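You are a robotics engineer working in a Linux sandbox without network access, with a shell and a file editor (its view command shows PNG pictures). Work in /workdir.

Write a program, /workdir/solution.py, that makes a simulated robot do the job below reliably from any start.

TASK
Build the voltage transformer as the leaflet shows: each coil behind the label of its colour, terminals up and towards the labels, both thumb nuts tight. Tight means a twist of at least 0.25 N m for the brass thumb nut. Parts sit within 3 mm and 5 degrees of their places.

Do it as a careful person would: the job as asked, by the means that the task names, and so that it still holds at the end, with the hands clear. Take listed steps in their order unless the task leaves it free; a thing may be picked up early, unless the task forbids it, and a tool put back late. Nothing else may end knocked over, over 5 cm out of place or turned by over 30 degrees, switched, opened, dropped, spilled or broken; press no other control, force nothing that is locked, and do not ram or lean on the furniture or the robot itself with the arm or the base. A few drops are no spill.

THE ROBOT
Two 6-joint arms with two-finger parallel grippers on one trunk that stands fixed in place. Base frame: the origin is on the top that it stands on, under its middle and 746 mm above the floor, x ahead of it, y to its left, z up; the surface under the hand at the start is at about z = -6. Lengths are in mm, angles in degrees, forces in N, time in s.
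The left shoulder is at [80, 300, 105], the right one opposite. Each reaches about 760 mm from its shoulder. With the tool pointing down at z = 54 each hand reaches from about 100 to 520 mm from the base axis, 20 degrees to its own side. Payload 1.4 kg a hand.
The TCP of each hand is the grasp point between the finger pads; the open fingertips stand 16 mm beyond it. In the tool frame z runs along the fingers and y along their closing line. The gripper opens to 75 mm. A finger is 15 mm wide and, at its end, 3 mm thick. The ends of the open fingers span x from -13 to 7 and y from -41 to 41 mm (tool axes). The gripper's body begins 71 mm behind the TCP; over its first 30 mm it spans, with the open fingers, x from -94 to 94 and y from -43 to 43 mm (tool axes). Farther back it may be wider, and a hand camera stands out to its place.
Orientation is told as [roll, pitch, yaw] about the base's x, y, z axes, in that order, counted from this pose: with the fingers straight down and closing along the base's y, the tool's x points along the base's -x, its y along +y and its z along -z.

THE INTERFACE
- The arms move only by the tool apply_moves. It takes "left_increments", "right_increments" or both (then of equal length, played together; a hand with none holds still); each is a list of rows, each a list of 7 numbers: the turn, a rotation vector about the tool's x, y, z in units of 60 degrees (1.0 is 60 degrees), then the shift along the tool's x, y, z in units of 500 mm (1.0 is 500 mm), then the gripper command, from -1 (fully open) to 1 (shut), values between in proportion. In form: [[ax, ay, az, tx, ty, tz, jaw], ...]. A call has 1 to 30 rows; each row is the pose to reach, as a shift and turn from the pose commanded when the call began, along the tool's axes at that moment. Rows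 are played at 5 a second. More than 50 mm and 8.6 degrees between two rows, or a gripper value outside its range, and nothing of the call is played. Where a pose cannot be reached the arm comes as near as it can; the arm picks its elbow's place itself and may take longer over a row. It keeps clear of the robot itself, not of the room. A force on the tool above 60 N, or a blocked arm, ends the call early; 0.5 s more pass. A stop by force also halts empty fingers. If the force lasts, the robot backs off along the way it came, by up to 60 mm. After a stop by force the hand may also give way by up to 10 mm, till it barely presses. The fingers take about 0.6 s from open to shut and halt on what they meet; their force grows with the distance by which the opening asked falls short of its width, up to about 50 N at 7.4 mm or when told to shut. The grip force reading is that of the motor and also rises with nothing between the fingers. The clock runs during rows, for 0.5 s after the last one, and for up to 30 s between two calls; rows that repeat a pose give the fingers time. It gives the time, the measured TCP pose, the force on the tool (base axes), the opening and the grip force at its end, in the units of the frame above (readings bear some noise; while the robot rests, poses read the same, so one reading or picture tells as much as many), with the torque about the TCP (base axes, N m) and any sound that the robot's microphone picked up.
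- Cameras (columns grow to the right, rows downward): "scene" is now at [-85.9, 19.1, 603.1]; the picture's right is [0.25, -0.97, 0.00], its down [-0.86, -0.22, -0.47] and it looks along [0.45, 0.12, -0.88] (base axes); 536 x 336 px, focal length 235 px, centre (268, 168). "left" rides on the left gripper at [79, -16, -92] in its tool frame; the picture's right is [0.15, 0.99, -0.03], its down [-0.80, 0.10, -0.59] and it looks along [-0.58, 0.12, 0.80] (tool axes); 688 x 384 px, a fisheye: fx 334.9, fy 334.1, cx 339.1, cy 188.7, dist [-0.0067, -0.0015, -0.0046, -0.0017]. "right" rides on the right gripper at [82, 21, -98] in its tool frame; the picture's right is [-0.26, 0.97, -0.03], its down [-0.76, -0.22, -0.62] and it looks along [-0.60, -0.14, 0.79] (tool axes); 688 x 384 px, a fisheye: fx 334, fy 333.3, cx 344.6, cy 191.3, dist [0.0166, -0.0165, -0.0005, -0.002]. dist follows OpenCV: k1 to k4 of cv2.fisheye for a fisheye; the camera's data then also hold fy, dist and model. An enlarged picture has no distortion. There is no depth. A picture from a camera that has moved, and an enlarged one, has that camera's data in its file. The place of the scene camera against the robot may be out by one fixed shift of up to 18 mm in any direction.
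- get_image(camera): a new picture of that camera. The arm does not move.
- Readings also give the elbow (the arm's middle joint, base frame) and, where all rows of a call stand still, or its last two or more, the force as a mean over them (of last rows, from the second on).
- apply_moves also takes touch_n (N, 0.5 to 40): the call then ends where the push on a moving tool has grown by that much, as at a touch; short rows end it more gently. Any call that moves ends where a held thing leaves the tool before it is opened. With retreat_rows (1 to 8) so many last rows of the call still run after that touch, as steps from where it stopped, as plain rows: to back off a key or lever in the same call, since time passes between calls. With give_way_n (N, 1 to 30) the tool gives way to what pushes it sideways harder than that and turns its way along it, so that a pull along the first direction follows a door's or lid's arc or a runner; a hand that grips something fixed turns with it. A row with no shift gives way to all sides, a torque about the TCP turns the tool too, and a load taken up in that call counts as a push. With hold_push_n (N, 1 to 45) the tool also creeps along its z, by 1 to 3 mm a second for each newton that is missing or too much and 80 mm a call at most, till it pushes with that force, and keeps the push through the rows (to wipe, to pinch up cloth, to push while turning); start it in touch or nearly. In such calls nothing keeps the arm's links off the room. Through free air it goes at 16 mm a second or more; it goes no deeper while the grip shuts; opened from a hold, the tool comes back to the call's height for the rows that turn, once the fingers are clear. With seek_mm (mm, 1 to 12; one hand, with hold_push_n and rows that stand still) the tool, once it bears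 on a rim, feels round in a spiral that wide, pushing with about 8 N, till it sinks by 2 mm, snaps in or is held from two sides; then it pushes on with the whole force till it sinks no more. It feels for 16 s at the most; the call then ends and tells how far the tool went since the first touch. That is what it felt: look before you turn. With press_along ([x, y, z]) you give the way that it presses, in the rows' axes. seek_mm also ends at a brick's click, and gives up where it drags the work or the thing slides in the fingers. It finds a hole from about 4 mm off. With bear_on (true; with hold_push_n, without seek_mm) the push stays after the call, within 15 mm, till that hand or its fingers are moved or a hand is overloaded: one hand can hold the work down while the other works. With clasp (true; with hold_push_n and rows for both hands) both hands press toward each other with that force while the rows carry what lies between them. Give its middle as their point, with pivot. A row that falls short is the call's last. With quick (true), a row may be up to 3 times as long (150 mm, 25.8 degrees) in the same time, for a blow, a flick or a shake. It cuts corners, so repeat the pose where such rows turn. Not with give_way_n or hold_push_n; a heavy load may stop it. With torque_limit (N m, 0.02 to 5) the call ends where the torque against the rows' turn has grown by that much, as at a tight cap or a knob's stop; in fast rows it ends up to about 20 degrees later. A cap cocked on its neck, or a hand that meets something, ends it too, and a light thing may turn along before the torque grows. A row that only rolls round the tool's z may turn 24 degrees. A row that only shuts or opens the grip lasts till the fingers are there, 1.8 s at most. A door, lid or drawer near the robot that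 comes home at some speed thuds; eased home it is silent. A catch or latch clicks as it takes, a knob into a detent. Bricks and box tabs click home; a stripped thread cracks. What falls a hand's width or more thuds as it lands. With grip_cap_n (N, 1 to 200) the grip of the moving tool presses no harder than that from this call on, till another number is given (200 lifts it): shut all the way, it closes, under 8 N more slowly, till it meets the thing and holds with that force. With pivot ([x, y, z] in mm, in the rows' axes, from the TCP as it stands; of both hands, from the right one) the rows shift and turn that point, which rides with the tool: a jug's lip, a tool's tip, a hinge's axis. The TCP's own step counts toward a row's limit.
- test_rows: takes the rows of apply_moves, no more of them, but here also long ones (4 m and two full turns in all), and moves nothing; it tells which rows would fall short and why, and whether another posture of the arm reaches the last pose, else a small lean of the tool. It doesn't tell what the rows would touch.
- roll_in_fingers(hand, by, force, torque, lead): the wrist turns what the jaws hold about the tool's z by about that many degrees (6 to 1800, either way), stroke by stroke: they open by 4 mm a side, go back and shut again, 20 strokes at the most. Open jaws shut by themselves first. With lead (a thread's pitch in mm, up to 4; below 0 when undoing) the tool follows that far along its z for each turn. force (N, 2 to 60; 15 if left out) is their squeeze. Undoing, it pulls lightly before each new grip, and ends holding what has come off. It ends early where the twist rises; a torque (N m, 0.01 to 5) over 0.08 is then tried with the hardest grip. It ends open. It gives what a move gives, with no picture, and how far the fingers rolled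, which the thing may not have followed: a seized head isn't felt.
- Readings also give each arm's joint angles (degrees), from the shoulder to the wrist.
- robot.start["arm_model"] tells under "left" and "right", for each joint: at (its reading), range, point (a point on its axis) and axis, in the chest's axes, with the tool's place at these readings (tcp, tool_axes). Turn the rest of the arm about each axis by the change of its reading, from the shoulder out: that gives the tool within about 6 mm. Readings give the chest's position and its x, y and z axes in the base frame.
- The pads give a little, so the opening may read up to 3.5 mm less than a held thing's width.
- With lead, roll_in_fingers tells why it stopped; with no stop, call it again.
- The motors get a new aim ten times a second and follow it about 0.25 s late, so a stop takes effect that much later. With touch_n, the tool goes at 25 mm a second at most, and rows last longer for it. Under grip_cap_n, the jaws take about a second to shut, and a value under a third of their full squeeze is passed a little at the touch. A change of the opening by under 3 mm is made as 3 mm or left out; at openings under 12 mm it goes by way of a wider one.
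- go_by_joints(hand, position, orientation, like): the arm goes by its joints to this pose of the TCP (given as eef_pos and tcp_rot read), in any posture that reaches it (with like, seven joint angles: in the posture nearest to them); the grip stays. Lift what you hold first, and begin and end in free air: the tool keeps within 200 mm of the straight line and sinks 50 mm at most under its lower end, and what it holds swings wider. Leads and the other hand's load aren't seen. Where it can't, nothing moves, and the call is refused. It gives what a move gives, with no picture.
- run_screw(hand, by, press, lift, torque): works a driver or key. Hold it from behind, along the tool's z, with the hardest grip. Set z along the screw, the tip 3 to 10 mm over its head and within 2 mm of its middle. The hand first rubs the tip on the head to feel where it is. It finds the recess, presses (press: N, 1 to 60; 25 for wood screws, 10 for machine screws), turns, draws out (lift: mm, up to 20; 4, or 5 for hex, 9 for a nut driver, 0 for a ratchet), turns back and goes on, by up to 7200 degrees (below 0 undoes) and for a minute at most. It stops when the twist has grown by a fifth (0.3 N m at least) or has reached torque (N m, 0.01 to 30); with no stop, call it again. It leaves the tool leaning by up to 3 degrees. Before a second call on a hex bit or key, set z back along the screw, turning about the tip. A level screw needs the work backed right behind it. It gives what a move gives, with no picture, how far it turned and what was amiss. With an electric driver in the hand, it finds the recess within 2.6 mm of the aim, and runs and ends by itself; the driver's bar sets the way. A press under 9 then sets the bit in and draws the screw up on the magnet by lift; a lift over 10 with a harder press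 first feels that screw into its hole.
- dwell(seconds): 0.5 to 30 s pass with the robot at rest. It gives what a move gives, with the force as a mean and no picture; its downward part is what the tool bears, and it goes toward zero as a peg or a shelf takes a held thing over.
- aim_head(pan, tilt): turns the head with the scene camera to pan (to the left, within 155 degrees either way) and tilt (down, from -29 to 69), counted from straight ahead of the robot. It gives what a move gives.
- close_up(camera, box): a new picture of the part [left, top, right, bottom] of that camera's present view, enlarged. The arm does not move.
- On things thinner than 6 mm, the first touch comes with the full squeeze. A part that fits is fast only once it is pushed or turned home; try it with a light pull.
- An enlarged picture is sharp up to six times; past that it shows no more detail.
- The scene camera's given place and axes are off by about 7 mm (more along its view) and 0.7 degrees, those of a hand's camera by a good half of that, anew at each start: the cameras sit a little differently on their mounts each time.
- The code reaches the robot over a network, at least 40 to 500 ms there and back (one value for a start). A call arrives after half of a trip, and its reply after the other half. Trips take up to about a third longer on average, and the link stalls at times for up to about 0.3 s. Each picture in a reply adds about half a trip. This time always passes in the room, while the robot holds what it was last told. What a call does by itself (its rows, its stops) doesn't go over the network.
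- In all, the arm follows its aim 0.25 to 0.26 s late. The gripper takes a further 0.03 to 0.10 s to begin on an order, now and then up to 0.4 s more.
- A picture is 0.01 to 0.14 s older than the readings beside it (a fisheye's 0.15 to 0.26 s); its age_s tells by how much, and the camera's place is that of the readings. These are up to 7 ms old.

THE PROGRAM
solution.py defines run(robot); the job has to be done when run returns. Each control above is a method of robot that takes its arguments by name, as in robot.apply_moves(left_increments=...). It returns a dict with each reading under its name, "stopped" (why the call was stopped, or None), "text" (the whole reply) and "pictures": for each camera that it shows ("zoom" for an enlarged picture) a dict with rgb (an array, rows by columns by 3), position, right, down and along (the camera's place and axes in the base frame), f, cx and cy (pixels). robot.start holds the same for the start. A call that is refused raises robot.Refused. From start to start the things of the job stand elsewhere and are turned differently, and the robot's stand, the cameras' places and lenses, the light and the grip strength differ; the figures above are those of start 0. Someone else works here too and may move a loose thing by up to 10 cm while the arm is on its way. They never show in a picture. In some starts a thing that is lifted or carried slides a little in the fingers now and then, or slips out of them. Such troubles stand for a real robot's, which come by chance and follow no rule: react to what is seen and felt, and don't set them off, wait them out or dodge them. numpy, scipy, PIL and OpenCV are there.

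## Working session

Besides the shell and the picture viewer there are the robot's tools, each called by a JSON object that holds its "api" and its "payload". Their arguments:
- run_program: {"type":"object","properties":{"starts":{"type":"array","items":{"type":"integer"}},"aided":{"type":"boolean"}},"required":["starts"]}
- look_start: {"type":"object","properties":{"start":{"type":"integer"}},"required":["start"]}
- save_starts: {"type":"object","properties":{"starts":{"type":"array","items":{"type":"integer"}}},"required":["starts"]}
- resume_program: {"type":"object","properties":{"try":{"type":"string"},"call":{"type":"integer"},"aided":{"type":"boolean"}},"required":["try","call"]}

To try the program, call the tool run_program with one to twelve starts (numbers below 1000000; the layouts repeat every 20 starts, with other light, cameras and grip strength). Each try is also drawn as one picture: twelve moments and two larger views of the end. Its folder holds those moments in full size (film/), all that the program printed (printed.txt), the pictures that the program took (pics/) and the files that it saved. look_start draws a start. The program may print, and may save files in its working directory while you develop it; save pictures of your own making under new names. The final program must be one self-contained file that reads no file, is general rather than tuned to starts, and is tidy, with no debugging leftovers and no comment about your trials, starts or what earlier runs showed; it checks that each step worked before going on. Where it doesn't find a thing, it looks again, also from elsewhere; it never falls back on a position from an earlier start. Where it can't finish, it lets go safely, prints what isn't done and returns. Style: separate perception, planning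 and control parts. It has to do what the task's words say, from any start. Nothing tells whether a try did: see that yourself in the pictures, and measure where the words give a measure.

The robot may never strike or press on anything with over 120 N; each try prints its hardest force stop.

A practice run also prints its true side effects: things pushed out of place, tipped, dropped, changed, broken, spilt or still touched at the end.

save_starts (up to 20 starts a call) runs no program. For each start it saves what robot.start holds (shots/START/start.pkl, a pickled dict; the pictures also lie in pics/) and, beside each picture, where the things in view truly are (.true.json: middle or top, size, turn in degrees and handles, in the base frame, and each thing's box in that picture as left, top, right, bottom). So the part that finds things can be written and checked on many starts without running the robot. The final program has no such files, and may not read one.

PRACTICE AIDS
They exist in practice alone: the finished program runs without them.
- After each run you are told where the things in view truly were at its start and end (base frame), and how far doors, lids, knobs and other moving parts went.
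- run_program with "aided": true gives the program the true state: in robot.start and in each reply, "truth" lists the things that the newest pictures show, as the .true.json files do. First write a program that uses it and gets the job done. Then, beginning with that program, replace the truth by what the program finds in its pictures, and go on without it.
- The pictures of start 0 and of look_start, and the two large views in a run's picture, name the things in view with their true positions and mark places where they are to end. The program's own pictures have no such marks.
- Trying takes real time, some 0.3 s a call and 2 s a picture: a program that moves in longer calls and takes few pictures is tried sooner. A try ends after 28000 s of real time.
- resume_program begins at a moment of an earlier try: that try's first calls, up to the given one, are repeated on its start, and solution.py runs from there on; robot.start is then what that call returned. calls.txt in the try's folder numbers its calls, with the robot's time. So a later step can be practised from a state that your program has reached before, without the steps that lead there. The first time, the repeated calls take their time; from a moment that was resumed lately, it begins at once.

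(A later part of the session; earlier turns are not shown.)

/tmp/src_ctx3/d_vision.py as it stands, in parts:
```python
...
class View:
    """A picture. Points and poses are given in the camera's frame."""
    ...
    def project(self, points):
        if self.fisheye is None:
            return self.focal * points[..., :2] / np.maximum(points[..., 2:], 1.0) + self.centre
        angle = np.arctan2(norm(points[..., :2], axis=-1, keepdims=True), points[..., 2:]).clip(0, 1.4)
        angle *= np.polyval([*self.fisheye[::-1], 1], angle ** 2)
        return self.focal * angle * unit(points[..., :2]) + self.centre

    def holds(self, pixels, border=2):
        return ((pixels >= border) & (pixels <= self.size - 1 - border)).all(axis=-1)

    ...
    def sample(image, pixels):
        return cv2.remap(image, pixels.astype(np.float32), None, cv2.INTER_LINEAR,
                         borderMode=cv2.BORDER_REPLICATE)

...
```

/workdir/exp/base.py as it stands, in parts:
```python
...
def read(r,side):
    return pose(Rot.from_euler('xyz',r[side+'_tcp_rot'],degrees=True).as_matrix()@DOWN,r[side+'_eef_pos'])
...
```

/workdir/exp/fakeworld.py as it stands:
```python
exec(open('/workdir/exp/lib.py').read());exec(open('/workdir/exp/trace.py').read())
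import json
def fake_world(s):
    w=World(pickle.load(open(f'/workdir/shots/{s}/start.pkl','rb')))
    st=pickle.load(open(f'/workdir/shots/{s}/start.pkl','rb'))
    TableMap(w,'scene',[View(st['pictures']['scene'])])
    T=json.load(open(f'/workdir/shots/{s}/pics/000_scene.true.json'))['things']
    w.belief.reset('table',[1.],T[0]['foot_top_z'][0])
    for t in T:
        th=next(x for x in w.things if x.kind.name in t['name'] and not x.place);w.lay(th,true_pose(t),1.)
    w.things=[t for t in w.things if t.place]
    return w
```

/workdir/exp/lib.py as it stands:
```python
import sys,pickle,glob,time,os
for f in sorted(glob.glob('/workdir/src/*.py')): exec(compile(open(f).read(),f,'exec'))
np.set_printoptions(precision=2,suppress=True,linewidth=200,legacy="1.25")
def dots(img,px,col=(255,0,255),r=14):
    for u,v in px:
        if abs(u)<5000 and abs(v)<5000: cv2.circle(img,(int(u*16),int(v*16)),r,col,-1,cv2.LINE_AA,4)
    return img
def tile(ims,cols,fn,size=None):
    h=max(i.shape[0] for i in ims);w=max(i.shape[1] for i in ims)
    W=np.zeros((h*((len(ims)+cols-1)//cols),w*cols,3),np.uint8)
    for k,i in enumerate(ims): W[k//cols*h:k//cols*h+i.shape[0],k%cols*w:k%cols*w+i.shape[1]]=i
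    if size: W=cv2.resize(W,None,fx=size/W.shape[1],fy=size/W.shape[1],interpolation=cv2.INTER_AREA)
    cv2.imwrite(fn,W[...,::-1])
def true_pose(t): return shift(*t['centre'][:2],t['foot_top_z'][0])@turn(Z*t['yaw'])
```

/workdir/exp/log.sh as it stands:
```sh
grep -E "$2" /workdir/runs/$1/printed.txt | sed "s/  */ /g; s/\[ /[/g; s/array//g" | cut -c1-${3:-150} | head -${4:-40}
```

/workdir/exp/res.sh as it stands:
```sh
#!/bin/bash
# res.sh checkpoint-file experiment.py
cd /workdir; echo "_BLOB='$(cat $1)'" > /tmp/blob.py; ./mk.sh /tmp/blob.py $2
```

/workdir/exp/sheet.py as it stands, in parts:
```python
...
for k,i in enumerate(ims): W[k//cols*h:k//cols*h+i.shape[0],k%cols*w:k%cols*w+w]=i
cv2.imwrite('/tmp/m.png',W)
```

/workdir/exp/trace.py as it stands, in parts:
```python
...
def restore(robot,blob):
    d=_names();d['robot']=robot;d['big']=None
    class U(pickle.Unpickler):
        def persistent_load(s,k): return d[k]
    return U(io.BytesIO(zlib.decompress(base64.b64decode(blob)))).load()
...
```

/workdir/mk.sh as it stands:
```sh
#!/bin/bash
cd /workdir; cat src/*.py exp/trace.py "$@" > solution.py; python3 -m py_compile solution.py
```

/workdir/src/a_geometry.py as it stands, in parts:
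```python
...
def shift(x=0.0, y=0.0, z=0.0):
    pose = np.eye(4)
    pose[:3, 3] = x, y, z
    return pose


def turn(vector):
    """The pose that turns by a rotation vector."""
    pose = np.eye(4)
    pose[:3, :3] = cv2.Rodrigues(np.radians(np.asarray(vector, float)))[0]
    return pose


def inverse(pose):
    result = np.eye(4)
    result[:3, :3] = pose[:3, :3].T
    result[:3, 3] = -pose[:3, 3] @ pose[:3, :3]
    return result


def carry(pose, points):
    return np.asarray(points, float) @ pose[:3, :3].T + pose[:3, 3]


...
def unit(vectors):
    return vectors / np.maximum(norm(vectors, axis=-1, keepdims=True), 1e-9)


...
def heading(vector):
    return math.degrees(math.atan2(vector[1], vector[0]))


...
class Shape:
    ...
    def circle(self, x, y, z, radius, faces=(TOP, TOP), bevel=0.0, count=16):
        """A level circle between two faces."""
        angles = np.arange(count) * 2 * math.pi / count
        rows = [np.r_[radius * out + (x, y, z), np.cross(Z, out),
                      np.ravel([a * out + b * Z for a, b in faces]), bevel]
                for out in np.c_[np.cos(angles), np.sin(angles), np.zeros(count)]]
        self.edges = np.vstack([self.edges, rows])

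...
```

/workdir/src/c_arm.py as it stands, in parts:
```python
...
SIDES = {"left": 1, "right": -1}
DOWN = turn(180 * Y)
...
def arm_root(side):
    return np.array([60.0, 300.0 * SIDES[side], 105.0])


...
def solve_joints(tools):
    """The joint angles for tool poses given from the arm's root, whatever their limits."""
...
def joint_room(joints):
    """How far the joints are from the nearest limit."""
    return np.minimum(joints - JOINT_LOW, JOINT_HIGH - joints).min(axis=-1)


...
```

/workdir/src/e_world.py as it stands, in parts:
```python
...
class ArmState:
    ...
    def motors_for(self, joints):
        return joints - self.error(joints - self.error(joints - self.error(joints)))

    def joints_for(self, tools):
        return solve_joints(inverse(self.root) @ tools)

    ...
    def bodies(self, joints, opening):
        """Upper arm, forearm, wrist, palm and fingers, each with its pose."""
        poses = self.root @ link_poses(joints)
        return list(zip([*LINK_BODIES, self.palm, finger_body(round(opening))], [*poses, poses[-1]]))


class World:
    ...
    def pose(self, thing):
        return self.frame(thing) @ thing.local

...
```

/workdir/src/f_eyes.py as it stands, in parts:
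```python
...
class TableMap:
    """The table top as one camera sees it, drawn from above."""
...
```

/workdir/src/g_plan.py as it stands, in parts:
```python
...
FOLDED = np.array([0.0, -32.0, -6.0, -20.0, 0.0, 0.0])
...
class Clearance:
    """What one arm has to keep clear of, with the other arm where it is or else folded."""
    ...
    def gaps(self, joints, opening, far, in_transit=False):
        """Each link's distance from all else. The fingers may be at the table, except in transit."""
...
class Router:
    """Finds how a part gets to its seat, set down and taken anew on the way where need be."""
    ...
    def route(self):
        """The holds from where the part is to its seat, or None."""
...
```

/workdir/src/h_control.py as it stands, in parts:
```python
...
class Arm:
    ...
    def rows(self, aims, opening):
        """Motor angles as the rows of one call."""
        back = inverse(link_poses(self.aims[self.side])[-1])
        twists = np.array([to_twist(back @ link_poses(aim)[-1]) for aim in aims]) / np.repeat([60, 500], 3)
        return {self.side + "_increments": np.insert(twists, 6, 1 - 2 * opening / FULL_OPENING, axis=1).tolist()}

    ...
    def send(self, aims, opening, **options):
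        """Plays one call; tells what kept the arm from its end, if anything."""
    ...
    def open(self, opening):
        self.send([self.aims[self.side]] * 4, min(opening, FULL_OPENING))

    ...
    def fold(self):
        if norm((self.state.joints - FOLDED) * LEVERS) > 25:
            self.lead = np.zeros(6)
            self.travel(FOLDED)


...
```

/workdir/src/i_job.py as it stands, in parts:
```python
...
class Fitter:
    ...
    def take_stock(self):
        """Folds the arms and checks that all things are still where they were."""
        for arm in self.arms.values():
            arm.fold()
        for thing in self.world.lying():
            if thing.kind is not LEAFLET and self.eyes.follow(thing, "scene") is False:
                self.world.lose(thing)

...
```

{"api": "run_program", "payload": {"starts": [10,11,12,13,14,15,16,18,19], "aided": true}}

```text
start 10: the program ran to its end; ended at 18 s after 18 calls; force stops 0; side effects: none; picture: runs/027_start10/film.png
truly, at the start (base frame, mm): transformer core middle [284.0, -348.0, 71.0], turned -57.0 degrees; pressboard collar middle [197.0, 86.0, 0.0], turned 91.0 degrees; red coil middle [539.0, -296.0, 27.0], turned 131.0 degrees; pressboard collar middle [478.0, -235.0, 0.0], turned 145.0 degrees; blue coil middle [398.0, -169.0, 27.0], turned 99.0 degrees; iron yoke middle [191.0, -114.0, 9.0], turned -58.0 degrees; clamp bar middle [487.0, -469.0, 0.0], turned 27.0 degrees; brass thumb nut middle [261.0, 23.0, 2.0], turned -82.0 degrees; brass thumb nut middle [695.0, -355.0, 2.0], turned -1.0 degrees; transformer leaflet middle [605.0, -6.0, 128.0], turned -47.0 degrees
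truly, at the end (base frame, mm): transformer core middle [284.0, -348.0, 71.0], turned -57.0 degrees; pressboard collar middle [197.0, 86.0, 0.0], turned 91.0 degrees; red coil middle [539.0, -296.0, 27.0], turned 131.0 degrees; pressboard collar middle [478.0, -235.0, 0.0], turned 145.0 degrees; blue coil middle [398.0, -169.0, 27.0], turned 99.0 degrees; iron yoke middle [191.0, -114.0, 9.0], turned -58.0 degrees; clamp bar middle [487.0, -469.0, 0.0], turned 27.0 degrees; brass thumb nut middle [261.0, 23.0, 2.0], turned -82.0 degrees; brass thumb nut middle [695.0, -355.0, 2.0], turned -1.0 degrees; transformer leaflet middle [605.0, -6.0, 128.0], turned -47.0 degrees
                                                                                                                                                                                                                                                                                                                                                                                                                                                                                                                                                                                                                                                                                                                                                                                                                                                                                                                                                                                                                                                                                                                                                                                                                                                                                                                                                                                                                                                                                                                                                                                                                                                                                                                                                                                    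                                                                                                                                                                                                                                                                                                                                                                                                                                                                                                                                                                                                                                                                                                                                                                                                              .

start 11: the program ran to its end; ended at 23 s after 18 calls; force stops 0; side effects: none; picture: runs/027_start11/film.png
truly, at the start (base frame, mm): transformer core middle [204.0, 51.0, 65.0], turned 87.0 degrees; pressboard collar middle [454.0, 409.0, -5.0], turned -152.0 degrees; red coil middle [336.0, 148.0, 21.0], turned 51.0 degrees; pressboard collar middle [153.0, -134.0, -5.0], turned -65.0 degrees; blue coil middle [371.0, -184.0, 21.0], turned -138.0 degrees; iron yoke middle [465.0, 133.0, 3.0], turned 60.0 degrees; clamp bar middle [229.0, -395.0, -5.0], turned 147.0 degrees; brass thumb nut middle [303.0, 284.0, -3.0], turned -5.0 degrees; brass thumb nut middle [371.0, -254.0, -3.0], turned -30.0 degrees; transformer leaflet middle [602.0, -15.0, 123.0], turned -94.0 degrees
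truly, at the end (base frame, mm): transformer core middle [204.0, 51.0, 65.0], turned 87.0 degrees; pressboard collar middle [454.0, 409.0, -5.0], turned -152.0 degrees; red coil middle [336.0, 148.0, 21.0], turned 51.0 degrees; blue coil middle [371.0, -184.0, 21.0], turned -138.0 degrees; iron yoke middle [465.0, 133.0, 3.0], turned 60.0 degrees; clamp bar middle [229.0, -395.0, -5.0], turned 147.0 degrees; brass thumb nut middle [303.0, 284.0, -3.0], turned -5.0 degrees; brass thumb nut middle [371.0, -254.0, -3.0], turned -30.0 degrees; transformer leaflet middle [602.0, -15.0, 123.0], turned -94.0 degrees
                                                                                                                                                                                                                                                                                                                                                                                                                                                                                                                                                                                                                                                                                                                                                                                                                                                                                                                                                                                                                                                                                                                                                                                                                                                                                                                                                                                                                                                                                                                                                                                                                                                                                                                                                                                                                                                    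                                                                                                                                                                                                                                                                                                                                                                                                                                                                                                                                                                                                                                                                                                                                              .

start 12: the program ran to its end; ended at 20 s after 18 calls; force stops 0; side effects: none; picture: runs/027_start12/film.png
truly, at the start (base frame, mm): transformer core middle [627.0, 12.0, 71.0], turned -18.0 degrees; pressboard collar middle [632.0, -183.0, 1.0], turned 112.0 degrees; red coil middle [273.0, -37.0, 27.0], turned -179.0 degrees; pressboard collar middle [147.0, -161.0, 1.0], turned 133.0 degrees; blue coil middle [458.0, -228.0, 27.0], turned 140.0 degrees; iron yoke middle [655.0, -331.0, 9.0], turned 148.0 degrees; clamp bar middle [344.0, -150.0, 1.0], turned 72.0 degrees; brass thumb nut middle [760.0, -167.0, 3.0], turned -92.0 degrees; brass thumb nut middle [91.0, 32.0, 3.0], turned -90.0 degrees; transformer leaflet middle [368.0, -410.0, 129.0], turned 169.0 degrees
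truly, at the end (base frame, mm): transformer core middle [627.0, 12.0, 71.0], turned -18.0 degrees; pressboard collar middle [632.0, -183.0, 1.0], turned 112.0 degrees; red coil middle [273.0, -37.0, 27.0], turned -179.0 degrees; blue coil middle [458.0, -228.0, 27.0], turned 140.0 degrees; iron yoke middle [655.0, -331.0, 9.0], turned 148.0 degrees; clamp bar middle [344.0, -150.0, 1.0], turned 72.0 degrees; brass thumb nut middle [760.0, -167.0, 3.0], turned -92.0 degrees; transformer leaflet middle [368.0, -410.0, 129.0], turned 169.0 degrees
                                                                                                                                                                                                                                                                                                                                                                                                                                                                                                                                                                                                                                                                                                                                                                                                                                                                                                                                                                                                                                                                                                                                                                                                                                                                                                                                                                                                                                                                                                                                                                                                                                                                                                                                                                                                                                                                                                                     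                                                                                                                                                                                                                                                                                                                                                                                                                                                                                                                                                                                                                                                                             .

start 13: the program ran to its end; ended at 25 s after 18 calls; force stops 0; side effects: none; picture: runs/027_start13/film.png
truly, at the start (base frame, mm): transformer core middle [341.0, 34.0, 72.0], turned -149.0 degrees; pressboard collar middle [276.0, 171.0, 1.0], turned -164.0 degrees; red coil middle [406.0, 237.0, 28.0], turned -120.0 degrees; pressboard collar middle [133.0, 83.0, 1.0], turned -58.0 degrees; blue coil middle [258.0, -107.0, 28.0], turned 19.0 degrees; iron yoke middle [655.0, 255.0, 10.0], turned 45.0 degrees; clamp bar middle [96.0, -100.0, 1.0], turned -50.0 degrees; brass thumb nut middle [536.0, 439.0, 3.0], turned -54.0 degrees; brass thumb nut middle [208.0, -148.0, 3.0], turned 55.0 degrees; transformer leaflet middle [519.0, -98.0, 129.0], turned -120.0 degrees
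truly, at the end (base frame, mm): transformer core middle [341.0, 34.0, 72.0], turned -149.0 degrees; pressboard collar middle [276.0, 171.0, 1.0], turned -164.0 degrees; red coil middle [406.0, 237.0, 28.0], turned -120.0 degrees; blue coil middle [258.0, -107.0, 28.0], turned 19.0 degrees; iron yoke middle [655.0, 255.0, 10.0], turned 45.0 degrees; brass thumb nut middle [208.0, -148.0, 3.0], turned 55.0 degrees; transformer leaflet middle [519.0, -98.0, 129.0], turned -120.0 degrees
                                                                                                                                                                                                                                                                                                                                                                                                                                                                                                                                                                                                                                                                                                                                                                                                                                                                                                                                                                                                                                                                                                                                                                                                                                                                                                                                                                                                                                                                                                                                                                                                                                                                                                                                                                                                                                                                                                                                                                                   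                                                                                                                                                                                                                                                                                                                                                                                                                                                                                                                                                                                                               .

start 14: the program ran to its end; ended at 24 s after 18 calls; force stops 0; side effects: none; picture: runs/027_start14/film.png
truly, at the start (base frame, mm): transformer core middle [381.0, 43.0, 70.0], turned -154.0 degrees; pressboard collar middle [564.0, 173.0, 0.0], turned 26.0 degrees; red coil middle [175.0, 51.0, 26.0], turned -112.0 degrees; pressboard collar middle [245.0, -69.0, 0.0], turned -20.0 degrees; blue coil middle [454.0, 296.0, 26.0], turned -5.0 degrees; iron yoke middle [201.0, 271.0, 8.0], turned -61.0 degrees; clamp bar middle [86.0, -163.0, 0.0], turned -35.0 degrees; brass thumb nut middle [608.0, 405.0, 2.0], turned 13.0 degrees; brass thumb nut middle [94.0, -54.0, 2.0], turned -68.0 degrees; transformer leaflet middle [536.0, -83.0, 128.0], turned -133.0 degrees
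truly, at the end (base frame, mm): transformer core middle [381.0, 43.0, 70.0], turned -154.0 degrees; pressboard collar middle [564.0, 173.0, 0.0], turned 26.0 degrees; pressboard collar middle [245.0, -69.0, 0.0], turned -20.0 degrees; blue coil middle [454.0, 296.0, 26.0], turned -5.0 degrees; iron yoke middle [201.0, 271.0, 8.0], turned -61.0 degrees; brass thumb nut middle [608.0, 405.0, 2.0], turned 13.0 degrees; transformer leaflet middle [536.0, -83.0, 128.0], turned -133.0 degrees
                                                                                                                                                                                                                                                                                                                                                                                                                                                                                                                                                                                                                                                                                                                                                                                                                                                                                                                                                                                                                                                                                                                                                                                                                                                                                                                                                                                                                                                                                                                                                                                                                                                                                                                                                                                                                                                                                                                                                                                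                                                                                                                                                                                                                                                                                                                                                                                                                                                                                                                                                                                                                  .

start 15: the program ran to its end; ended at 22 s after 18 calls; force stops 0; side effects: none; picture: runs/027_start15/film.png
truly, at the start (base frame, mm): transformer core middle [419.0, 75.0, 66.0], turned 26.0 degrees; pressboard collar middle [726.0, 298.0, -5.0], turned 19.0 degrees; red coil middle [593.0, 84.0, 22.0], turned -138.0 degrees; pressboard collar middle [268.0, 207.0, -5.0], turned 123.0 degrees; blue coil middle [269.0, -24.0, 22.0], turned -128.0 degrees; iron yoke middle [365.0, 289.0, 4.0], turned -101.0 degrees; clamp bar middle [149.0, 0.0, -5.0], turned -6.0 degrees; brass thumb nut middle [715.0, 135.0, -3.0], turned -163.0 degrees; brass thumb nut middle [193.0, -55.0, -3.0], turned -16.0 degrees; transformer leaflet middle [504.0, -132.0, 123.0], turned -164.0 degrees
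truly, at the end (base frame, mm): transformer core middle [419.0, 75.0, 66.0], turned 26.0 degrees; pressboard collar middle [726.0, 298.0, -5.0], turned 19.0 degrees; red coil middle [593.0, 84.0, 22.0], turned -138.0 degrees; pressboard collar middle [268.0, 207.0, -5.0], turned 123.0 degrees; blue coil middle [269.0, -24.0, 22.0], turned -128.0 degrees; iron yoke middle [365.0, 289.0, 4.0], turned -101.0 degrees; clamp bar middle [149.0, 0.0, -5.0], turned -6.0 degrees; brass thumb nut middle [193.0, -55.0, -3.0], turned -16.0 degrees; transformer leaflet middle [504.0, -132.0, 123.0], turned -164.0 degrees
                                                                                                                                                                                                                                                                                                                                                                                                                                                                                                                                                                                                                                                                                                                                                                                                                                                                                                                                                                                                                                                                                                                                                                                                                                                                                                                                                                                                                                                                                                                                                                                                                                                                                                                                                                                                                                                    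                                                                                                                                                                                                                                                                                                                                                                                                                                                                                                                                                                                                                                                                                                                                              .

start 16: the program ran to its end; ended at 22 s after 18 calls; force stops 0; side effects: none; picture: runs/027_start16/film.png
truly, at the start (base frame, mm): transformer core middle [398.0, 171.0, 65.0], turned -77.0 degrees; pressboard collar middle [253.0, 10.0, -5.0], turned 4.0 degrees; red coil middle [604.0, 186.0, 21.0], turned -30.0 degrees; pressboard collar middle [368.0, 3.0, -5.0], turned 111.0 degrees; blue coil middle [189.0, 165.0, 21.0], turned -116.0 degrees; iron yoke middle [-6.0, 158.0, 3.0], turned -30.0 degrees; clamp bar middle [448.0, -28.0, -5.0], turned -127.0 degrees; brass thumb nut middle [37.0, 75.0, -3.0], turned 6.0 degrees; brass thumb nut middle [778.0, 289.0, -3.0], turned 28.0 degrees; transformer leaflet middle [356.0, 406.0, 123.0], turned 13.0 degrees
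truly, at the end (base frame, mm): transformer core middle [398.0, 171.0, 65.0], turned -77.0 degrees; pressboard collar middle [253.0, 10.0, -5.0], turned 4.0 degrees; red coil middle [604.0, 186.0, 21.0], turned -30.0 degrees; pressboard collar middle [368.0, 3.0, -5.0], turned 111.0 degrees; blue coil middle [189.0, 165.0, 21.0], turned -116.0 degrees; clamp bar middle [448.0, -28.0, -5.0], turned -127.0 degrees; brass thumb nut middle [778.0, 289.0, -3.0], turned 28.0 degrees; transformer leaflet middle [356.0, 406.0, 123.0], turned 13.0 degrees
                                                                                                                                                                                                                                                                                                                                                                                                                                                                                                                                                                                                                                                                                                                                                                                                                                                                                                                                                                                                                                                                                                                                                                                                                                                                                                                                                                                                                                                                                                                                                                                                                                                                                                                                                                                                                                                                                                                   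                                                                                                                                                                                                                                                                                                                                                                                                                                                                                                                                                                                                                                                                               .

start 18: the program ran to its end; ended at 23 s after 18 calls; force stops 0; side effects: none; picture: runs/027_start18/film.png
truly, at the start (base frame, mm): transformer core middle [296.0, 215.0, 65.0], turned -177.0 degrees; pressboard collar middle [199.0, 354.0, -5.0], turned -34.0 degrees; red coil middle [291.0, 47.0, 21.0], turned -91.0 degrees; pressboard collar middle [379.0, -14.0, -5.0], turned 156.0 degrees; blue coil middle [455.0, 204.0, 21.0], turned -106.0 degrees; iron yoke middle [365.0, 488.0, 3.0], turned -83.0 degrees; clamp bar middle [199.0, -173.0, -5.0], turned -4.0 degrees; brass thumb nut middle [490.0, 376.0, -3.0], turned -38.0 degrees; brass thumb nut middle [291.0, -125.0, -3.0], turned 163.0 degrees; transformer leaflet middle [637.0, 232.0, 123.0], turned -99.0 degrees
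truly, at the end (base frame, mm): transformer core middle [296.0, 215.0, 65.0], turned -177.0 degrees; pressboard collar middle [199.0, 354.0, -5.0], turned -34.0 degrees; red coil middle [291.0, 47.0, 21.0], turned -91.0 degrees; pressboard collar middle [379.0, -14.0, -5.0], turned 156.0 degrees; blue coil middle [455.0, 204.0, 21.0], turned -106.0 degrees; iron yoke middle [365.0, 488.0, 3.0], turned -83.0 degrees; clamp bar middle [199.0, -173.0, -5.0], turned -4.0 degrees; brass thumb nut middle [490.0, 376.0, -3.0], turned -38.0 degrees; brass thumb nut middle [291.0, -125.0, -3.0], turned 163.0 degrees; transformer leaflet middle [637.0, 232.0, 123.0], turned -99.0 degrees
                                                                                                                                                                                                                                                                                                                                                                                                                                                                                                                                                                                                                                                                                                                                                                                                                                                                                                                                                                                                                                                                                                                                                                                                                                                                                                                                                                                                                                                                                                                                                                                                                                                                                                                                                                             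                                                                                                                                                                                                                                                                                                                                                                                                                                                                                                                                                                                                                                                                                                                                                                                                                     .

start 19: the program ran to its end; ended at 19 s after 18 calls; force stops 0; side effects: none; picture: runs/027_start19/film.png
truly, at the start (base frame, mm): transformer core middle [210.0, 196.0, 65.0], turned -139.0 degrees; pressboard collar middle [461.0, 414.0, -5.0], turned -165.0 degrees; red coil middle [433.0, 105.0, 21.0], turned 180.0 degrees; pressboard collar middle [303.0, 28.0, -5.0], turned 148.0 degrees; blue coil middle [520.0, 240.0, 21.0], turned -152.0 degrees; iron yoke middle [354.0, 433.0, 3.0], turned -47.0 degrees; clamp bar middle [461.0, -3.0, -5.0], turned 6.0 degrees; brass thumb nut middle [224.0, -134.0, -3.0], turned -25.0 degrees; transformer leaflet middle [652.0, 106.0, 123.0], turned -100.0 degrees
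truly, at the end (base frame, mm): transformer core middle [210.0, 196.0, 65.0], turned -139.0 degrees; pressboard collar middle [461.0, 414.0, -5.0], turned -165.0 degrees; red coil middle [433.0, 105.0, 21.0], turned 180.0 degrees; pressboard collar middle [303.0, 28.0, -5.0], turned 148.0 degrees; blue coil middle [520.0, 240.0, 21.0], turned -152.0 degrees; iron yoke middle [354.0, 433.0, 3.0], turned -47.0 degrees; clamp bar middle [461.0, -3.0, -5.0], turned 6.0 degrees; transformer leaflet middle [652.0, 106.0, 123.0], turned -100.0 degrees
                                                                                                                                                                                                                                                                                                                                                                                                                                                                                                                                                                                                                                                                                                                                                                                                                                                                                                                                                                                                                                                                                                                                                                                                                                                                                                                                                                                                                                                                                                                                                                                                                                                                                                                                                                                                                                                                                                                     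                                                                                                                                                                                                                                                                                                                                                                                                                                                                                                                                                                                                                                                                             .
```

```bash
cd /workdir && cat > /tmp/pano.py <<'E'
exec(open('/workdir/exp/lib.py').read())
import glob,pickle
tiles=[]
for s in list(range(17))+[18,19]:
    f=glob.glob(f'/workdir/runs/02[67]_start{s}/pano.bin')
    if not f: continue
    P=pickle.load(open(f[0],'rb'))
    ys,xs=np.meshgrid(np.arange(1000,-1000,-6.),np.arange(1200,-700,-6.))
    pts=np.dstack([xs,ys,0*xs-5]);im=np.zeros(pts.shape,np.float32);best=np.zeros(xs.shape)
    for p in P:
        v=View(p);l=carry(inverse(v.told_pose),pts);px=v.project(l);q=unit(l)[...,2]*v.holds(px)
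        m=q>best;im[m]=v.sample(v.rgb,px)[m];best=np.maximum(best,q)
    im=im.astype(np.uint8)[...,::-1].copy();cv2.putText(im,str(s),(5,25),0,.8,(0,0,255),2);tiles.append(im)
while len(tiles)%5: tiles.append(tiles[0]*0)
cv2.imwrite('/tmp/m.png',np.vstack([np.hstack(tiles[i:i+5]) for i in range(0,len(tiles),5)]))
E
python3 /tmp/pano.py
```

```text
(no output)
```

View /tmp/m.png

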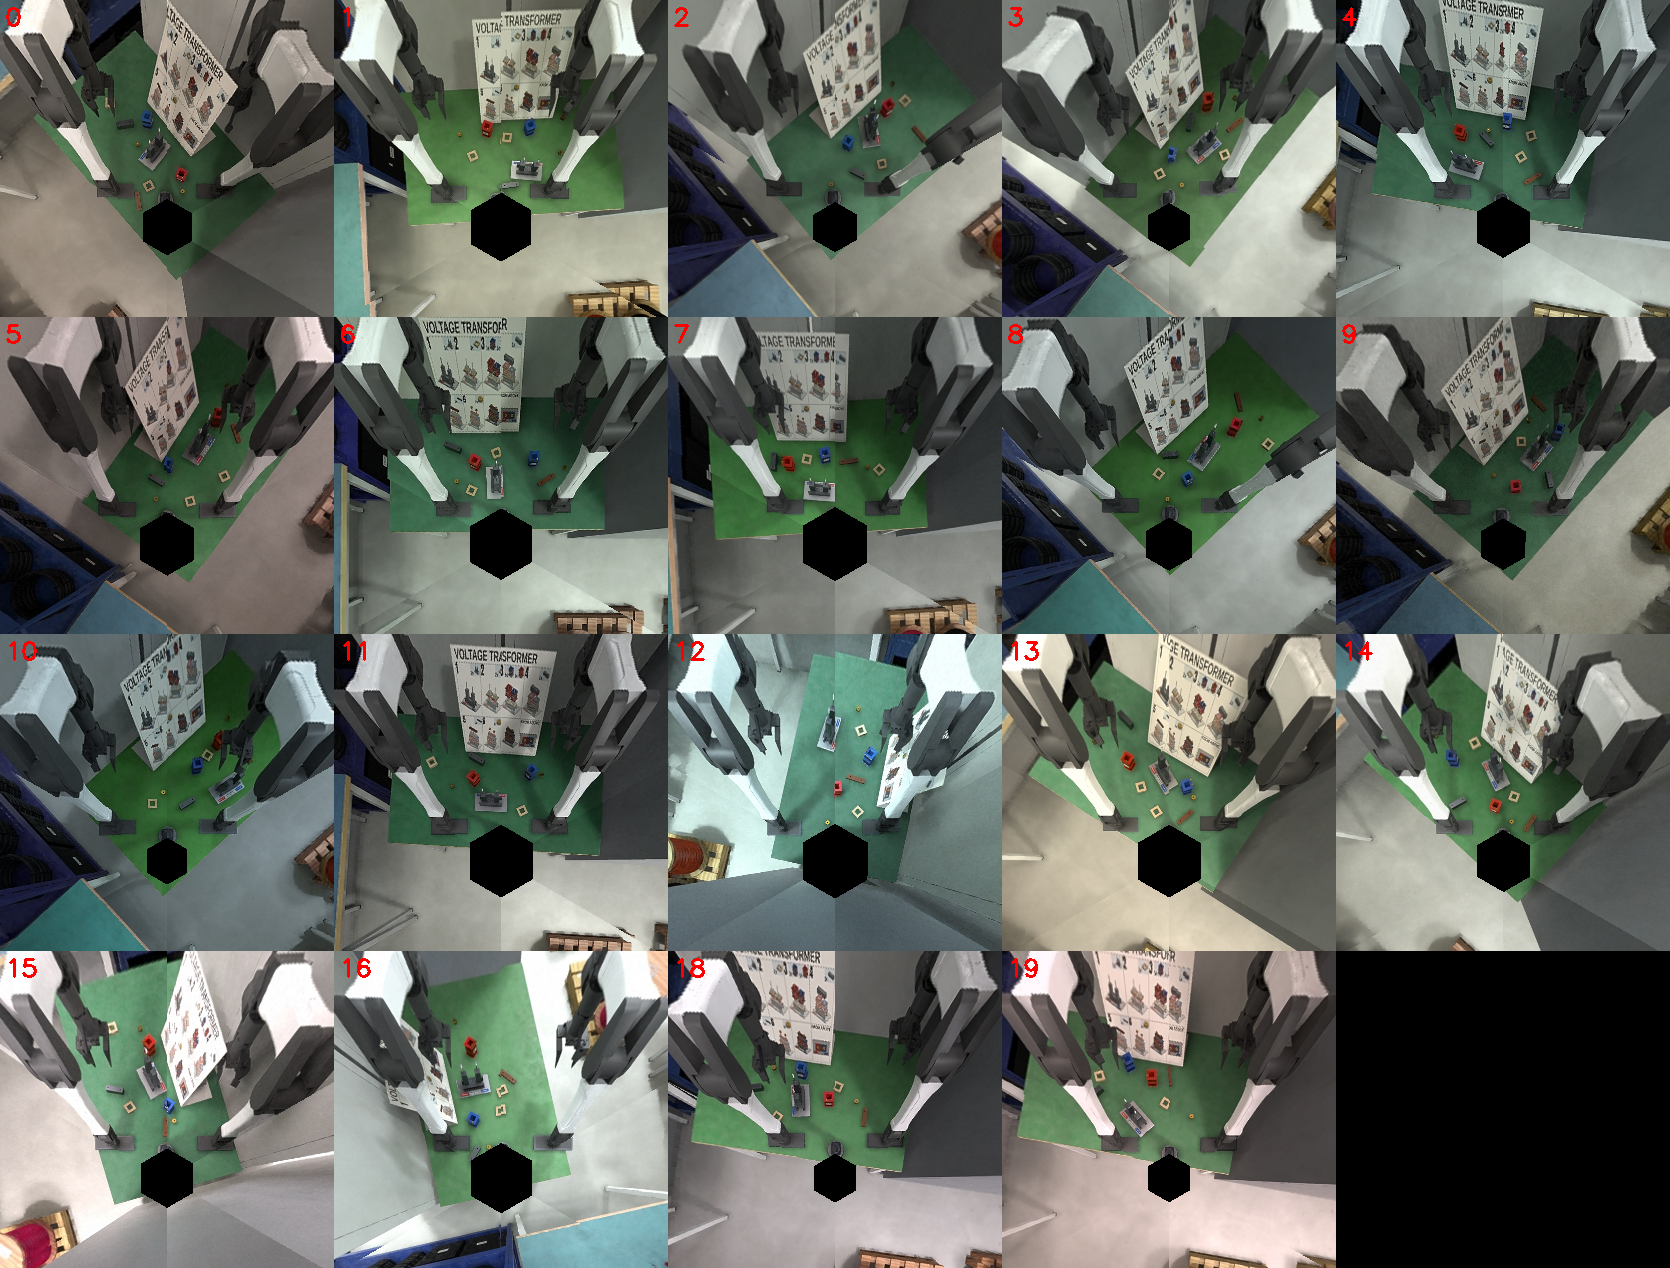

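```bash
cd /workdir && exp/log.sh 024_start14 "Setback|SLIP|NOTE|guard|drag|EXC|Stopped" 330 12; for s in 5 15 9 18 1 2 3 8; do echo == $s; exp/log.sh 024_start$s "Setback|SLIP|NOTE|guard|drag |EXC|Stopped" 200 8; done; grep -l "leant" runs/02*/printed.txt
```

```text
564s guard
565s guard
566s guard
NOTE 337 right hand out of reach, approached as far as the arm can: row 1 (row 1: the arm would meet the robot's body; short by 5.0 mm and 1.0 degrees)
NOTE 338 right hand out of reach, approached as far as the arm can: row 1 (row 1: the arm would meet the robot's body; short by 5.0 mm and 1.0 degrees)
NOTE 339 right hand out of reach, approached as far as the arm can: row 1 (row 1: the arm would meet the robot's body; short by 5.0 mm and 1.0 degrees)
NOTE 340 right hand out of reach, approached as far as the arm can: row 1 (row 1: the arm would meet the robot's body; short by 5.0 mm and 1.0 degrees)
588s guard
589s guard
591s guard
593s guard
Setback with the clamp bar: the clamp bar isn't where it was
== 5
67s guard
Setback with the red coil: the hand's camera can't see the core
Setback with the red coil: the red coil can't be lined up
1416s drag right [761.64 -342.72 20.39] [-59.89 3.69 0. ] [-4.48 67.21 -37.65 -93.5 -8.31 -53.76]
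== 15
NOTE 701 left hand out of reach, approached as far as the arm can: row 1 (row 1: the arm can't take that pose from this posture; short by 0.0 mm and 3.0 degrees)
== 9
284s guard
== 18
Setback with the collar: the collar isn't where it was
NOTE 295 stopped in row 9 (left hand): the held thing left the tool; the commanded pose is now the measured one
442s SLIP yoke [366.47 483.1 40.99]
Setback with the yoke: the yoke slipped out of the fingers
== 1
Setback with the red coil: the hand's camera can't see the core
443s guard
== 2
== 3
67s guard
Setback with the red coil: the red coil isn't where it was
== 8
615s guard
runs/024_start16/printed.txt
```

```bash
cd /workdir && cat > /tmp/rect.py <<'E'
exec(open('/workdir/exp/fakeworld.py').read())
import glob
np.set_printoptions(precision=0,suppress=True,linewidth=200)
for s in list(range(17))+[18,19]:
    w=fake_world(s)
    P=pickle.load(open(glob.glob(f'/workdir/runs/02[67]_start{s}/pano.bin')[0],'rb'))
    for p in P:
        v=View(p);w.told_head=v.told_pose;TableMap(w,'scene',[v])
    (cx,cy),(a,b),ang=cv2.minAreaRect(w.table_outline.astype(np.float32))
    L=w.pose(w.leaflet);h=heading(L[:3,0]);ang+=90*round((h-ang)/90)
    T=shift(cx,cy)@turn(ang*Z)
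    loc=carry(inverse(T),np.c_[w.table_outline,0*w.table_outline[:,0]]);hi=loc.max(0)[:2]
    def g(side,j): return hi-np.vstack([carry(inverse(T)@p,b.points) for b,p in w.arms[side].bodies(np.array(j),75)]).max(0)[:2]
    print(s,'size',2*hi,'dyaw %.1f'%(h-ang),'leaf',hi-(inverse(T)@L)[:2,3],'start',[g(sd,w.arms[sd].joints) for sd in SIDES],'fold',[g(sd,FOLDED) for sd in SIDES], g('left',[-34.35,-48.59,24.16,-35.48,11.22,12.23]) if s==16 else '')
E
OMP_NUM_THREADS=1 python3 /tmp/rect.py | sed 's/array//g; s/  */ /g'
```

```text
0 size [1313. 792.] dyaw -2.3 leaf [692. 139.] start [([625., 382.]), ([189., -39.])] fold [([454., 530.]), ([59., 79.])] 
1 size [1303. 790.] dyaw -1.8 leaf [583. 110.] start [([935., 177.]), ([341., 215.])] fold [([953., 378.]), ([354., 418.])] 
2 size [1278. 760.] dyaw 2.6 leaf [615. 121.] start [([848., -34.]), ([421., 624.])] fold [([1046., 74.]), ([589., 463.])] 
3 size [1316. 794.] dyaw -1.4 leaf [638. 146.] start [([856., -20.]), ([449., 348.])] fold [([987., 8.]), ([621., 484.])] 
4 size [1288. 787.] dyaw -0.3 leaf [645. 107.] start [([765., 260.]), ([173., 161.])] fold [([719., 464.]), ([127., 363.])] 
5 size [1306. 790.] dyaw 3.0 leaf [635. 117.] start [([787., -57.]), ([475., 355.])] fold [([1003., 1.]), ([650., 487.])] 
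6 size [1297. 802.] dyaw 0.3 leaf [719. 113.] start [([849., 227.]), ([254., 224.])] fold [([851., 430.]), ([251., 427.])] 
7 size [1294. 786.] dyaw -4.3 leaf [664. 136.] start [([767., 185.]), ([173., 218.])] fold [([783., 387.]), ([184., 421.])] 
8 size [1300. 795.] dyaw -0.8 leaf [671. 121.] start [([967., -11.]), ([468., 651.])] fold [([1059., 81.]), ([626., 496.])] 
9 size [1295. 777.] dyaw 1.9 leaf [692. 108.] start [([908., -38.]), ([449., 351.])] fold [([1008., 44.]), ([614., 498.])] 
10 size [1302. 788.] dyaw 0.2 leaf [626. 105.] start [([942., 6.]), ([506., 411.])] fold [([1032., 100.]), ([592., 508.])] 
11 size [1275. 768.] dyaw -0.1 leaf [620. 87.] start [([855., 213.]), ([262., 174.])] fold [([843., 416.]), ([245., 376.])] 
12 size [1264. 774.] dyaw -0.4 leaf [640. 76.] start [([213., 689.]), ([323., 99.])] fold [([ -5., 639.]), ([105., 50.])] 
13 size [1319. 795.] dyaw 3.5 leaf [607. 156.] start [([666., 362.]), ([149., 110.])] fold [([537., 544.]), ([ 37., 213.])] 
14 size [1297. 778.] dyaw 0.2 leaf [655. 100.] start [([594., 349.]), ([144., 52.])] fold [([437., 512.]), ([ -1., 101.])] 
15 size [1326. 798.] dyaw 0.4 leaf [672. 144.] start [([363., 500.]), ([184., -48.])] fold [([149., 562.]), ([-12., -15.])] 
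16 size [1313. 791.] dyaw 0.4 leaf [632. 105.] start [([509., 116.]), ([639., 702.])] fold [([710., 60.]), ([841., 645.])] [753. -66.]
18 size [1301. 781.] dyaw -0.9 leaf [741. 125.] start [([685., 359.]), ([103., 185.])] fold [([658., 472.]), ([ 64., 387.])] 
19 size [1313. 782.] dyaw 0.1 leaf [599. 93.] start [([658., 272.]), ([ 67., 169.])] fold [([611., 476.]), ([ 20., 370.])] 
```

```bash
cd /workdir && cat > /tmp/rect2.py <<'E'
exec(open('/workdir/exp/fakeworld.py').read())
import glob
ims=[]
for s,k in ((14,0),(12,5),(12,0),(15,1)):
    w=fake_world(s)
    P=pickle.load(open(glob.glob(f'/workdir/runs/02[67]_start{s}/pano.bin')[0],'rb'))
    for p in P:
        v=View(p);w.told_head=v.told_pose;TableMap(w,'scene',[v])
    (cx,cy),(a,b),ang=cv2.minAreaRect(w.table_outline.astype(np.float32))
    L=w.pose(w.leaflet);h=heading(L[:3,0]);ang+=90*round((h-ang)/90)
    T=shift(cx,cy)@turn(ang*Z)
    hi=carry(inverse(T),np.c_[w.table_outline,0*w.table_outline[:,0]]).max(0)[:2]
    v=View(P[k]);im=cv2.resize(v.rgb.astype(np.uint8)[...,::-1].copy(),None,fx=1.5,fy=1.5)
    def pl(a,b,c):
        Q=carry(inverse(v.told_pose)@T,np.linspace(a,b,60));Q=Q[Q[:,2]>30]
        for u,vv in (v.project(Q)+.5)*1.5: 
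            if abs(u)+abs(vv)<9000: cv2.circle(im,(int(u),int(vv)),1,c,-1)
    for d,c in ((0,(0,0,255)),(50,(0,255,255)),(100,(255,0,0))):
        pl((hi[0]+d,-1500,-746),(hi[0]+d,500,-746),c)
        pl((hi[0]+d,hi[1]+65,-5),(hi[0]+d,hi[1]+65,600),c)
    ims.append(im)
cv2.imwrite('/tmp/m.png',np.vstack([np.hstack(ims[:2]),np.hstack(ims[2:])]))
E
OMP_NUM_THREADS=1 python3 /tmp/rect2.py
```

```text
(no output)
```

View /tmp/m.png

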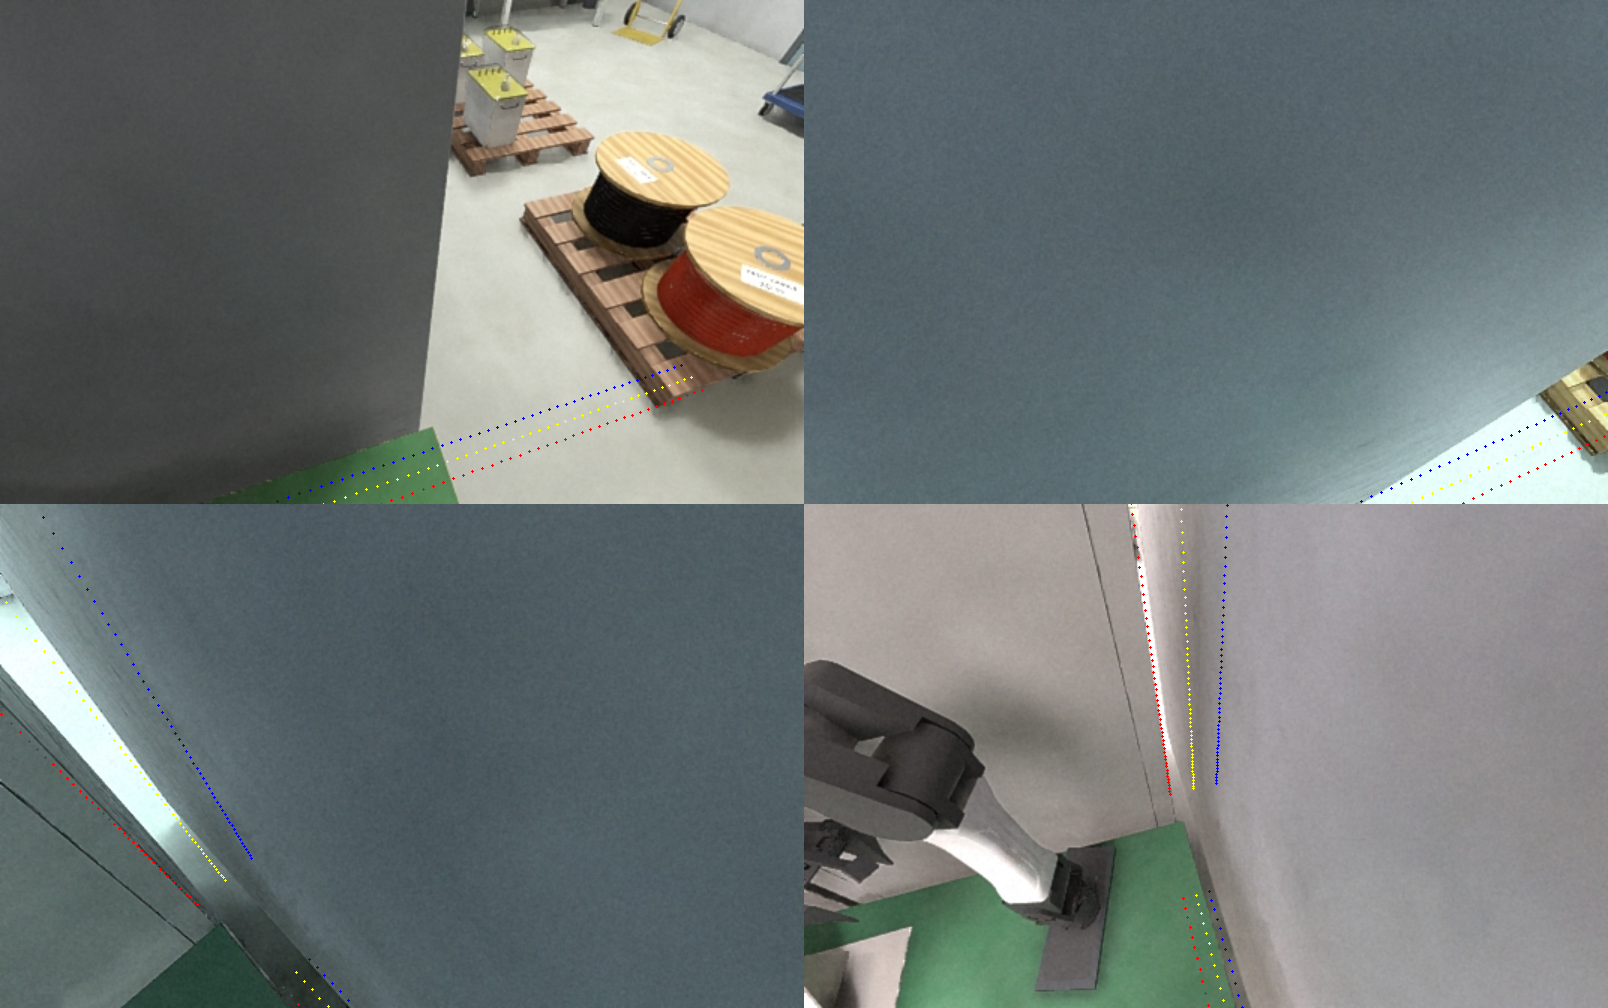

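```bash
cd /workdir && cat > exp/t10.py <<'E'
def _run(robot):
    f,kind,seat=restore(robot,_BLOB)
    w=f.world;f.take_stock()
    part=next(t for t in w.things if t.kind is kind)
    fails=[]
    for i in range(7):
        hold=Router(w,part,seat,fails).route()[0]
        tool=hold.pose@hold.grip.pose;fails.append((hold.side,tool));a=f.arms[hold.side]
        goal=a.state.motors_for(a.state.joints_for(tool))
        for n in (9,28):
            aims=np.linspace(a.aims[a.side],goal,n)
            print('T',hold.side,goal.round(),robot.test_rows(**a.rows(aims,46))['text'][:330].replace('\n',' | '))
E
exp/res.sh runs/024_start16/cp_320_fit.bin exp/t10.py
```

```text
(no output)
```

{"api": "resume_program", "payload": {"try": "024_start16", "call": 320, "aided": true}}

```text
start 16: the program ran to its end; ended at 399 s after 20 calls; force stops 0; side effects: none; picture: runs/028_start16/film.png
truly, at the start (base frame, mm): transformer core middle [398.0, 171.0, 65.0], turned -77.0 degrees; pressboard collar middle [253.0, 10.0, -5.0], turned 4.0 degrees; red coil middle [604.0, 186.0, 21.0], turned -30.0 degrees; pressboard collar middle [368.0, 3.0, -5.0], turned 111.0 degrees; blue coil middle [189.0, 165.0, 21.0], turned -116.0 degrees; iron yoke middle [-6.0, 158.0, 3.0], turned -30.0 degrees; clamp bar middle [448.0, -28.0, -5.0], turned -127.0 degrees; brass thumb nut middle [37.0, 75.0, -3.0], turned 6.0 degrees; brass thumb nut middle [778.0, 289.0, -3.0], turned 28.0 degrees; transformer leaflet middle [356.0, 406.0, 123.0], turned 13.0 degrees
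truly, at the end (base frame, mm): transformer core middle [398.0, 171.0, 65.0], turned -77.0 degrees; pressboard collar middle [391.0, 206.0, 34.0], turned -77.0 degrees; red coil middle [390.0, 205.0, 69.0], turned -77.0 degrees; pressboard collar middle [406.0, 137.0, 34.0], turned 102.0 degrees; blue coil middle [406.0, 137.0, 69.0], turned -77.0 degrees; iron yoke middle [-6.0, 158.0, 3.0], turned -30.0 degrees; clamp bar middle [448.0, -28.0, -5.0], turned -127.0 degrees; brass thumb nut middle [37.0, 75.0, -3.0], turned 6.0 degrees; brass thumb nut middle [778.0, 289.0, -3.0], turned 28.0 degrees; transformer leaflet middle [356.0, 406.0, 123.0], turned 13.0 degrees
                                                                                                                                                                                                                                                                                                                                                                                                                                                                                                                                                                                                                                                                                                                                                                                                                                                                                                                                                                                                                                                                                                                                                                                                                                                                                                                                                                                                                                                                                                                                                                                                                                                                                                                                                                                     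                                                                                                                                                                                                                                                                                                                                                                                                                                                                                                                                                                                                                                                                                                                                                                                                             .
```

```bash
cd /workdir && exp/log.sh 028_start16 "^T|Error" 400
```

```text
T left [-124. -23. 58. -32. 21. 95.] left hand would fall short: row 9 (row 9: the arm would meet the robot's body; short by 13.0 mm and 1.0 degrees; no clear posture reaches the last pose from here; it does with the tool turned by [12.0, -7.0, 5.0] degrees about the base axes)
T left [-124. -23. 58. -32. 21. 95.] left hand would fall short: row 28 (row 28: the arm would meet the robot's body; short by 12.0 mm and 1.0 degrees; no clear posture reaches the last pose from here; it does with the tool turned by [12.0, -7.0, 5.0] degrees about the base axes)
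T left [-107. -21. 56. -30. -21. -103.] left hand would fall short: row 8, 9 (row 8: the arm would meet the robot's body; short by 59.0 mm and 287.0 degrees; no clear posture reaches the last pose from here; it does with the tool turned by [3.0, -14.0, -4.0] degrees about the base axes)
T left [-107. -21. 56. -30. -21. -103.] left hand would fall short: row 25, 27, 28 (row 25: the arm would meet the robot's body; short by 17.0 mm and 303.0 degrees; no clear posture reaches the last pose from here; it does with the tool turned by [3.0, -14.0, -4.0] degrees about the base axes)
T left [-130. -20. 57. -30. 26. 102.] left hand would fall short: row 9 (row 9: the arm would meet the robot's body; short by 12.0 mm and 2.0 degrees; no clear posture reaches the last pose from here; it does with the tool turned by [12.0, -7.0, 7.0] degrees about the base axes)
T left [-130. -20. 57. -30. 26. 102.] left hand would fall short: row 28 (row 28: the arm would meet the robot's body; short by 11.0 mm and 2.0 degrees; no clear posture reaches the last pose from here; it does with the tool turned by [12.0, -7.0, 7.0] degrees about the base axes)
T left [-78. 4. 51. -32. -25. 44.] left hand would fall short: row 9 (row 9: the arm would meet the robot's body; short by 21.0 mm and 4.0 degrees; no clear posture reaches the last pose from here; it does with the tool turned by [13.0, 5.0, -6.0] degrees about the base axes)
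T left [-78. 4. 51. -32. -25. 44.] left hand would fall short: row 28 (row 28: the arm would meet the robot's body; short by 21.0 mm and 4.0 degrees; no clear posture reaches the last pose from here; it does with the tool turned by [13.0, 5.0, -6.0] degrees about the base axes)
T left [-88. -12. 55. -36. -14. 58.] left hand would fall short: row 9 (row 9: the arm would meet the robot's body; short by 15.0 mm and 2.0 degrees; no clear posture reaches the last pose from here; it does with the tool turned by [14.0, 4.0, -3.0] degrees about the base axes)
T left [-88. -12. 55. -36. -14. 58.] left hand would fall short: row 28 (row 28: the arm would meet the robot's body; short by 15.0 mm and 2.0 degrees; no clear posture reaches the last pose from here; it does with the tool turned by [14.0, 4.0, -3.0] degrees about the base axes)
T left [-107. -21. 56. -30. -21. -103.] left hand would fall short: row 8, 9 (row 8: the arm would meet the robot's body; short by 59.0 mm and 287.0 degrees; no clear posture reaches the last pose from here; it does with the tool turned by [3.0, -14.0, -4.0] degrees about the base axes)
T left [-107. -21. 56. -30. -21. -103.] left hand would fall short: row 25, 27, 28 (row 25: the arm would meet the robot's body; short by 17.0 mm and 303.0 degrees; no clear posture reaches the last pose from here; it does with the tool turned by [3.0, -14.0, -4.0] degrees about the base axes)
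T right [98. 40. -17. -39. 17. 50.] right hand would fall short: row 9 (row 9: the arm would meet the robot's body; short by 94.0 mm and 15.0 degrees; another posture of the arm reaches the last pose)
T right [98. 40. -17. -39. 17. 50.] right hand would fall short: row 26, 27, 28 (row 26: the arm would meet the robot's body; short by 22.0 mm and 4.0 degrees; another posture of the arm reaches the last pose)
```

```bash
cd /workdir && cat > exp/t11.py <<'E'
def _run(robot):
    f,kind,seat=restore(robot,_BLOB)
    w=f.world
    for a in f.arms.values(): a.fold()
    rng=np.random.default_rng(0);out=[]
    for actual in (75,0):
      for a in f.arms.values(): a.send([a.aims[a.side]]*7,actual)
      for k in range(450 if actual else 150):
        side='left' if k%4 else 'right';a=f.arms[side]
        while True:
            if k%3: p=arm_root(side)+rng.uniform(-1,1,3)*(170,230,0);p[2]=rng.uniform(5,45)
            else: p=np.array([rng.uniform(-40,160),rng.uniform(-160,160),rng.uniform(5,45)])
            T=shift(*p)@turn(np.r_[rng.normal(0,22,2),0])@turn(rng.uniform(0,360)*Z)@DOWN
            d=unit((p-(arm_root(side) if k%3 else 0))*(1,1,0)) if rng.random()<.7 else Z
            tools=np.array([shift(*(d*t-arm_root(side)))@T for t in np.linspace(60,0,21)])
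            J=solve_joints(tools)
            if joint_room(J).min()<1: continue
            c=Clearance(w,side);c.obstacles=c.obstacles[:4];c.middles=c.middles[:4];c.radii=c.radii[:4]
            if c.gaps(J[0],75,30)[2:].min()>20 and c.gaps(J[-1],75,30)[2:].min()<5: break
        top=solve_joints(shift(z=120)@tools[0])
        aims=np.vstack([np.linspace(a.aims[side],top,7),np.linspace(top,J[0],4)[1:-1],J])
        try: t=robot.test_rows(**a.rows(aims,actual))['text']
        except robot.Refused as e: continue
        out.append((actual,side,J,t))
    pickle.dump((out,{s:w.arms[s].told_mount for s in SIDES}),open('guard.bin','wb'))
E
exp/res.sh runs/024_start16/cp_320_fit.bin exp/t11.py
```

```text
(no output)
```

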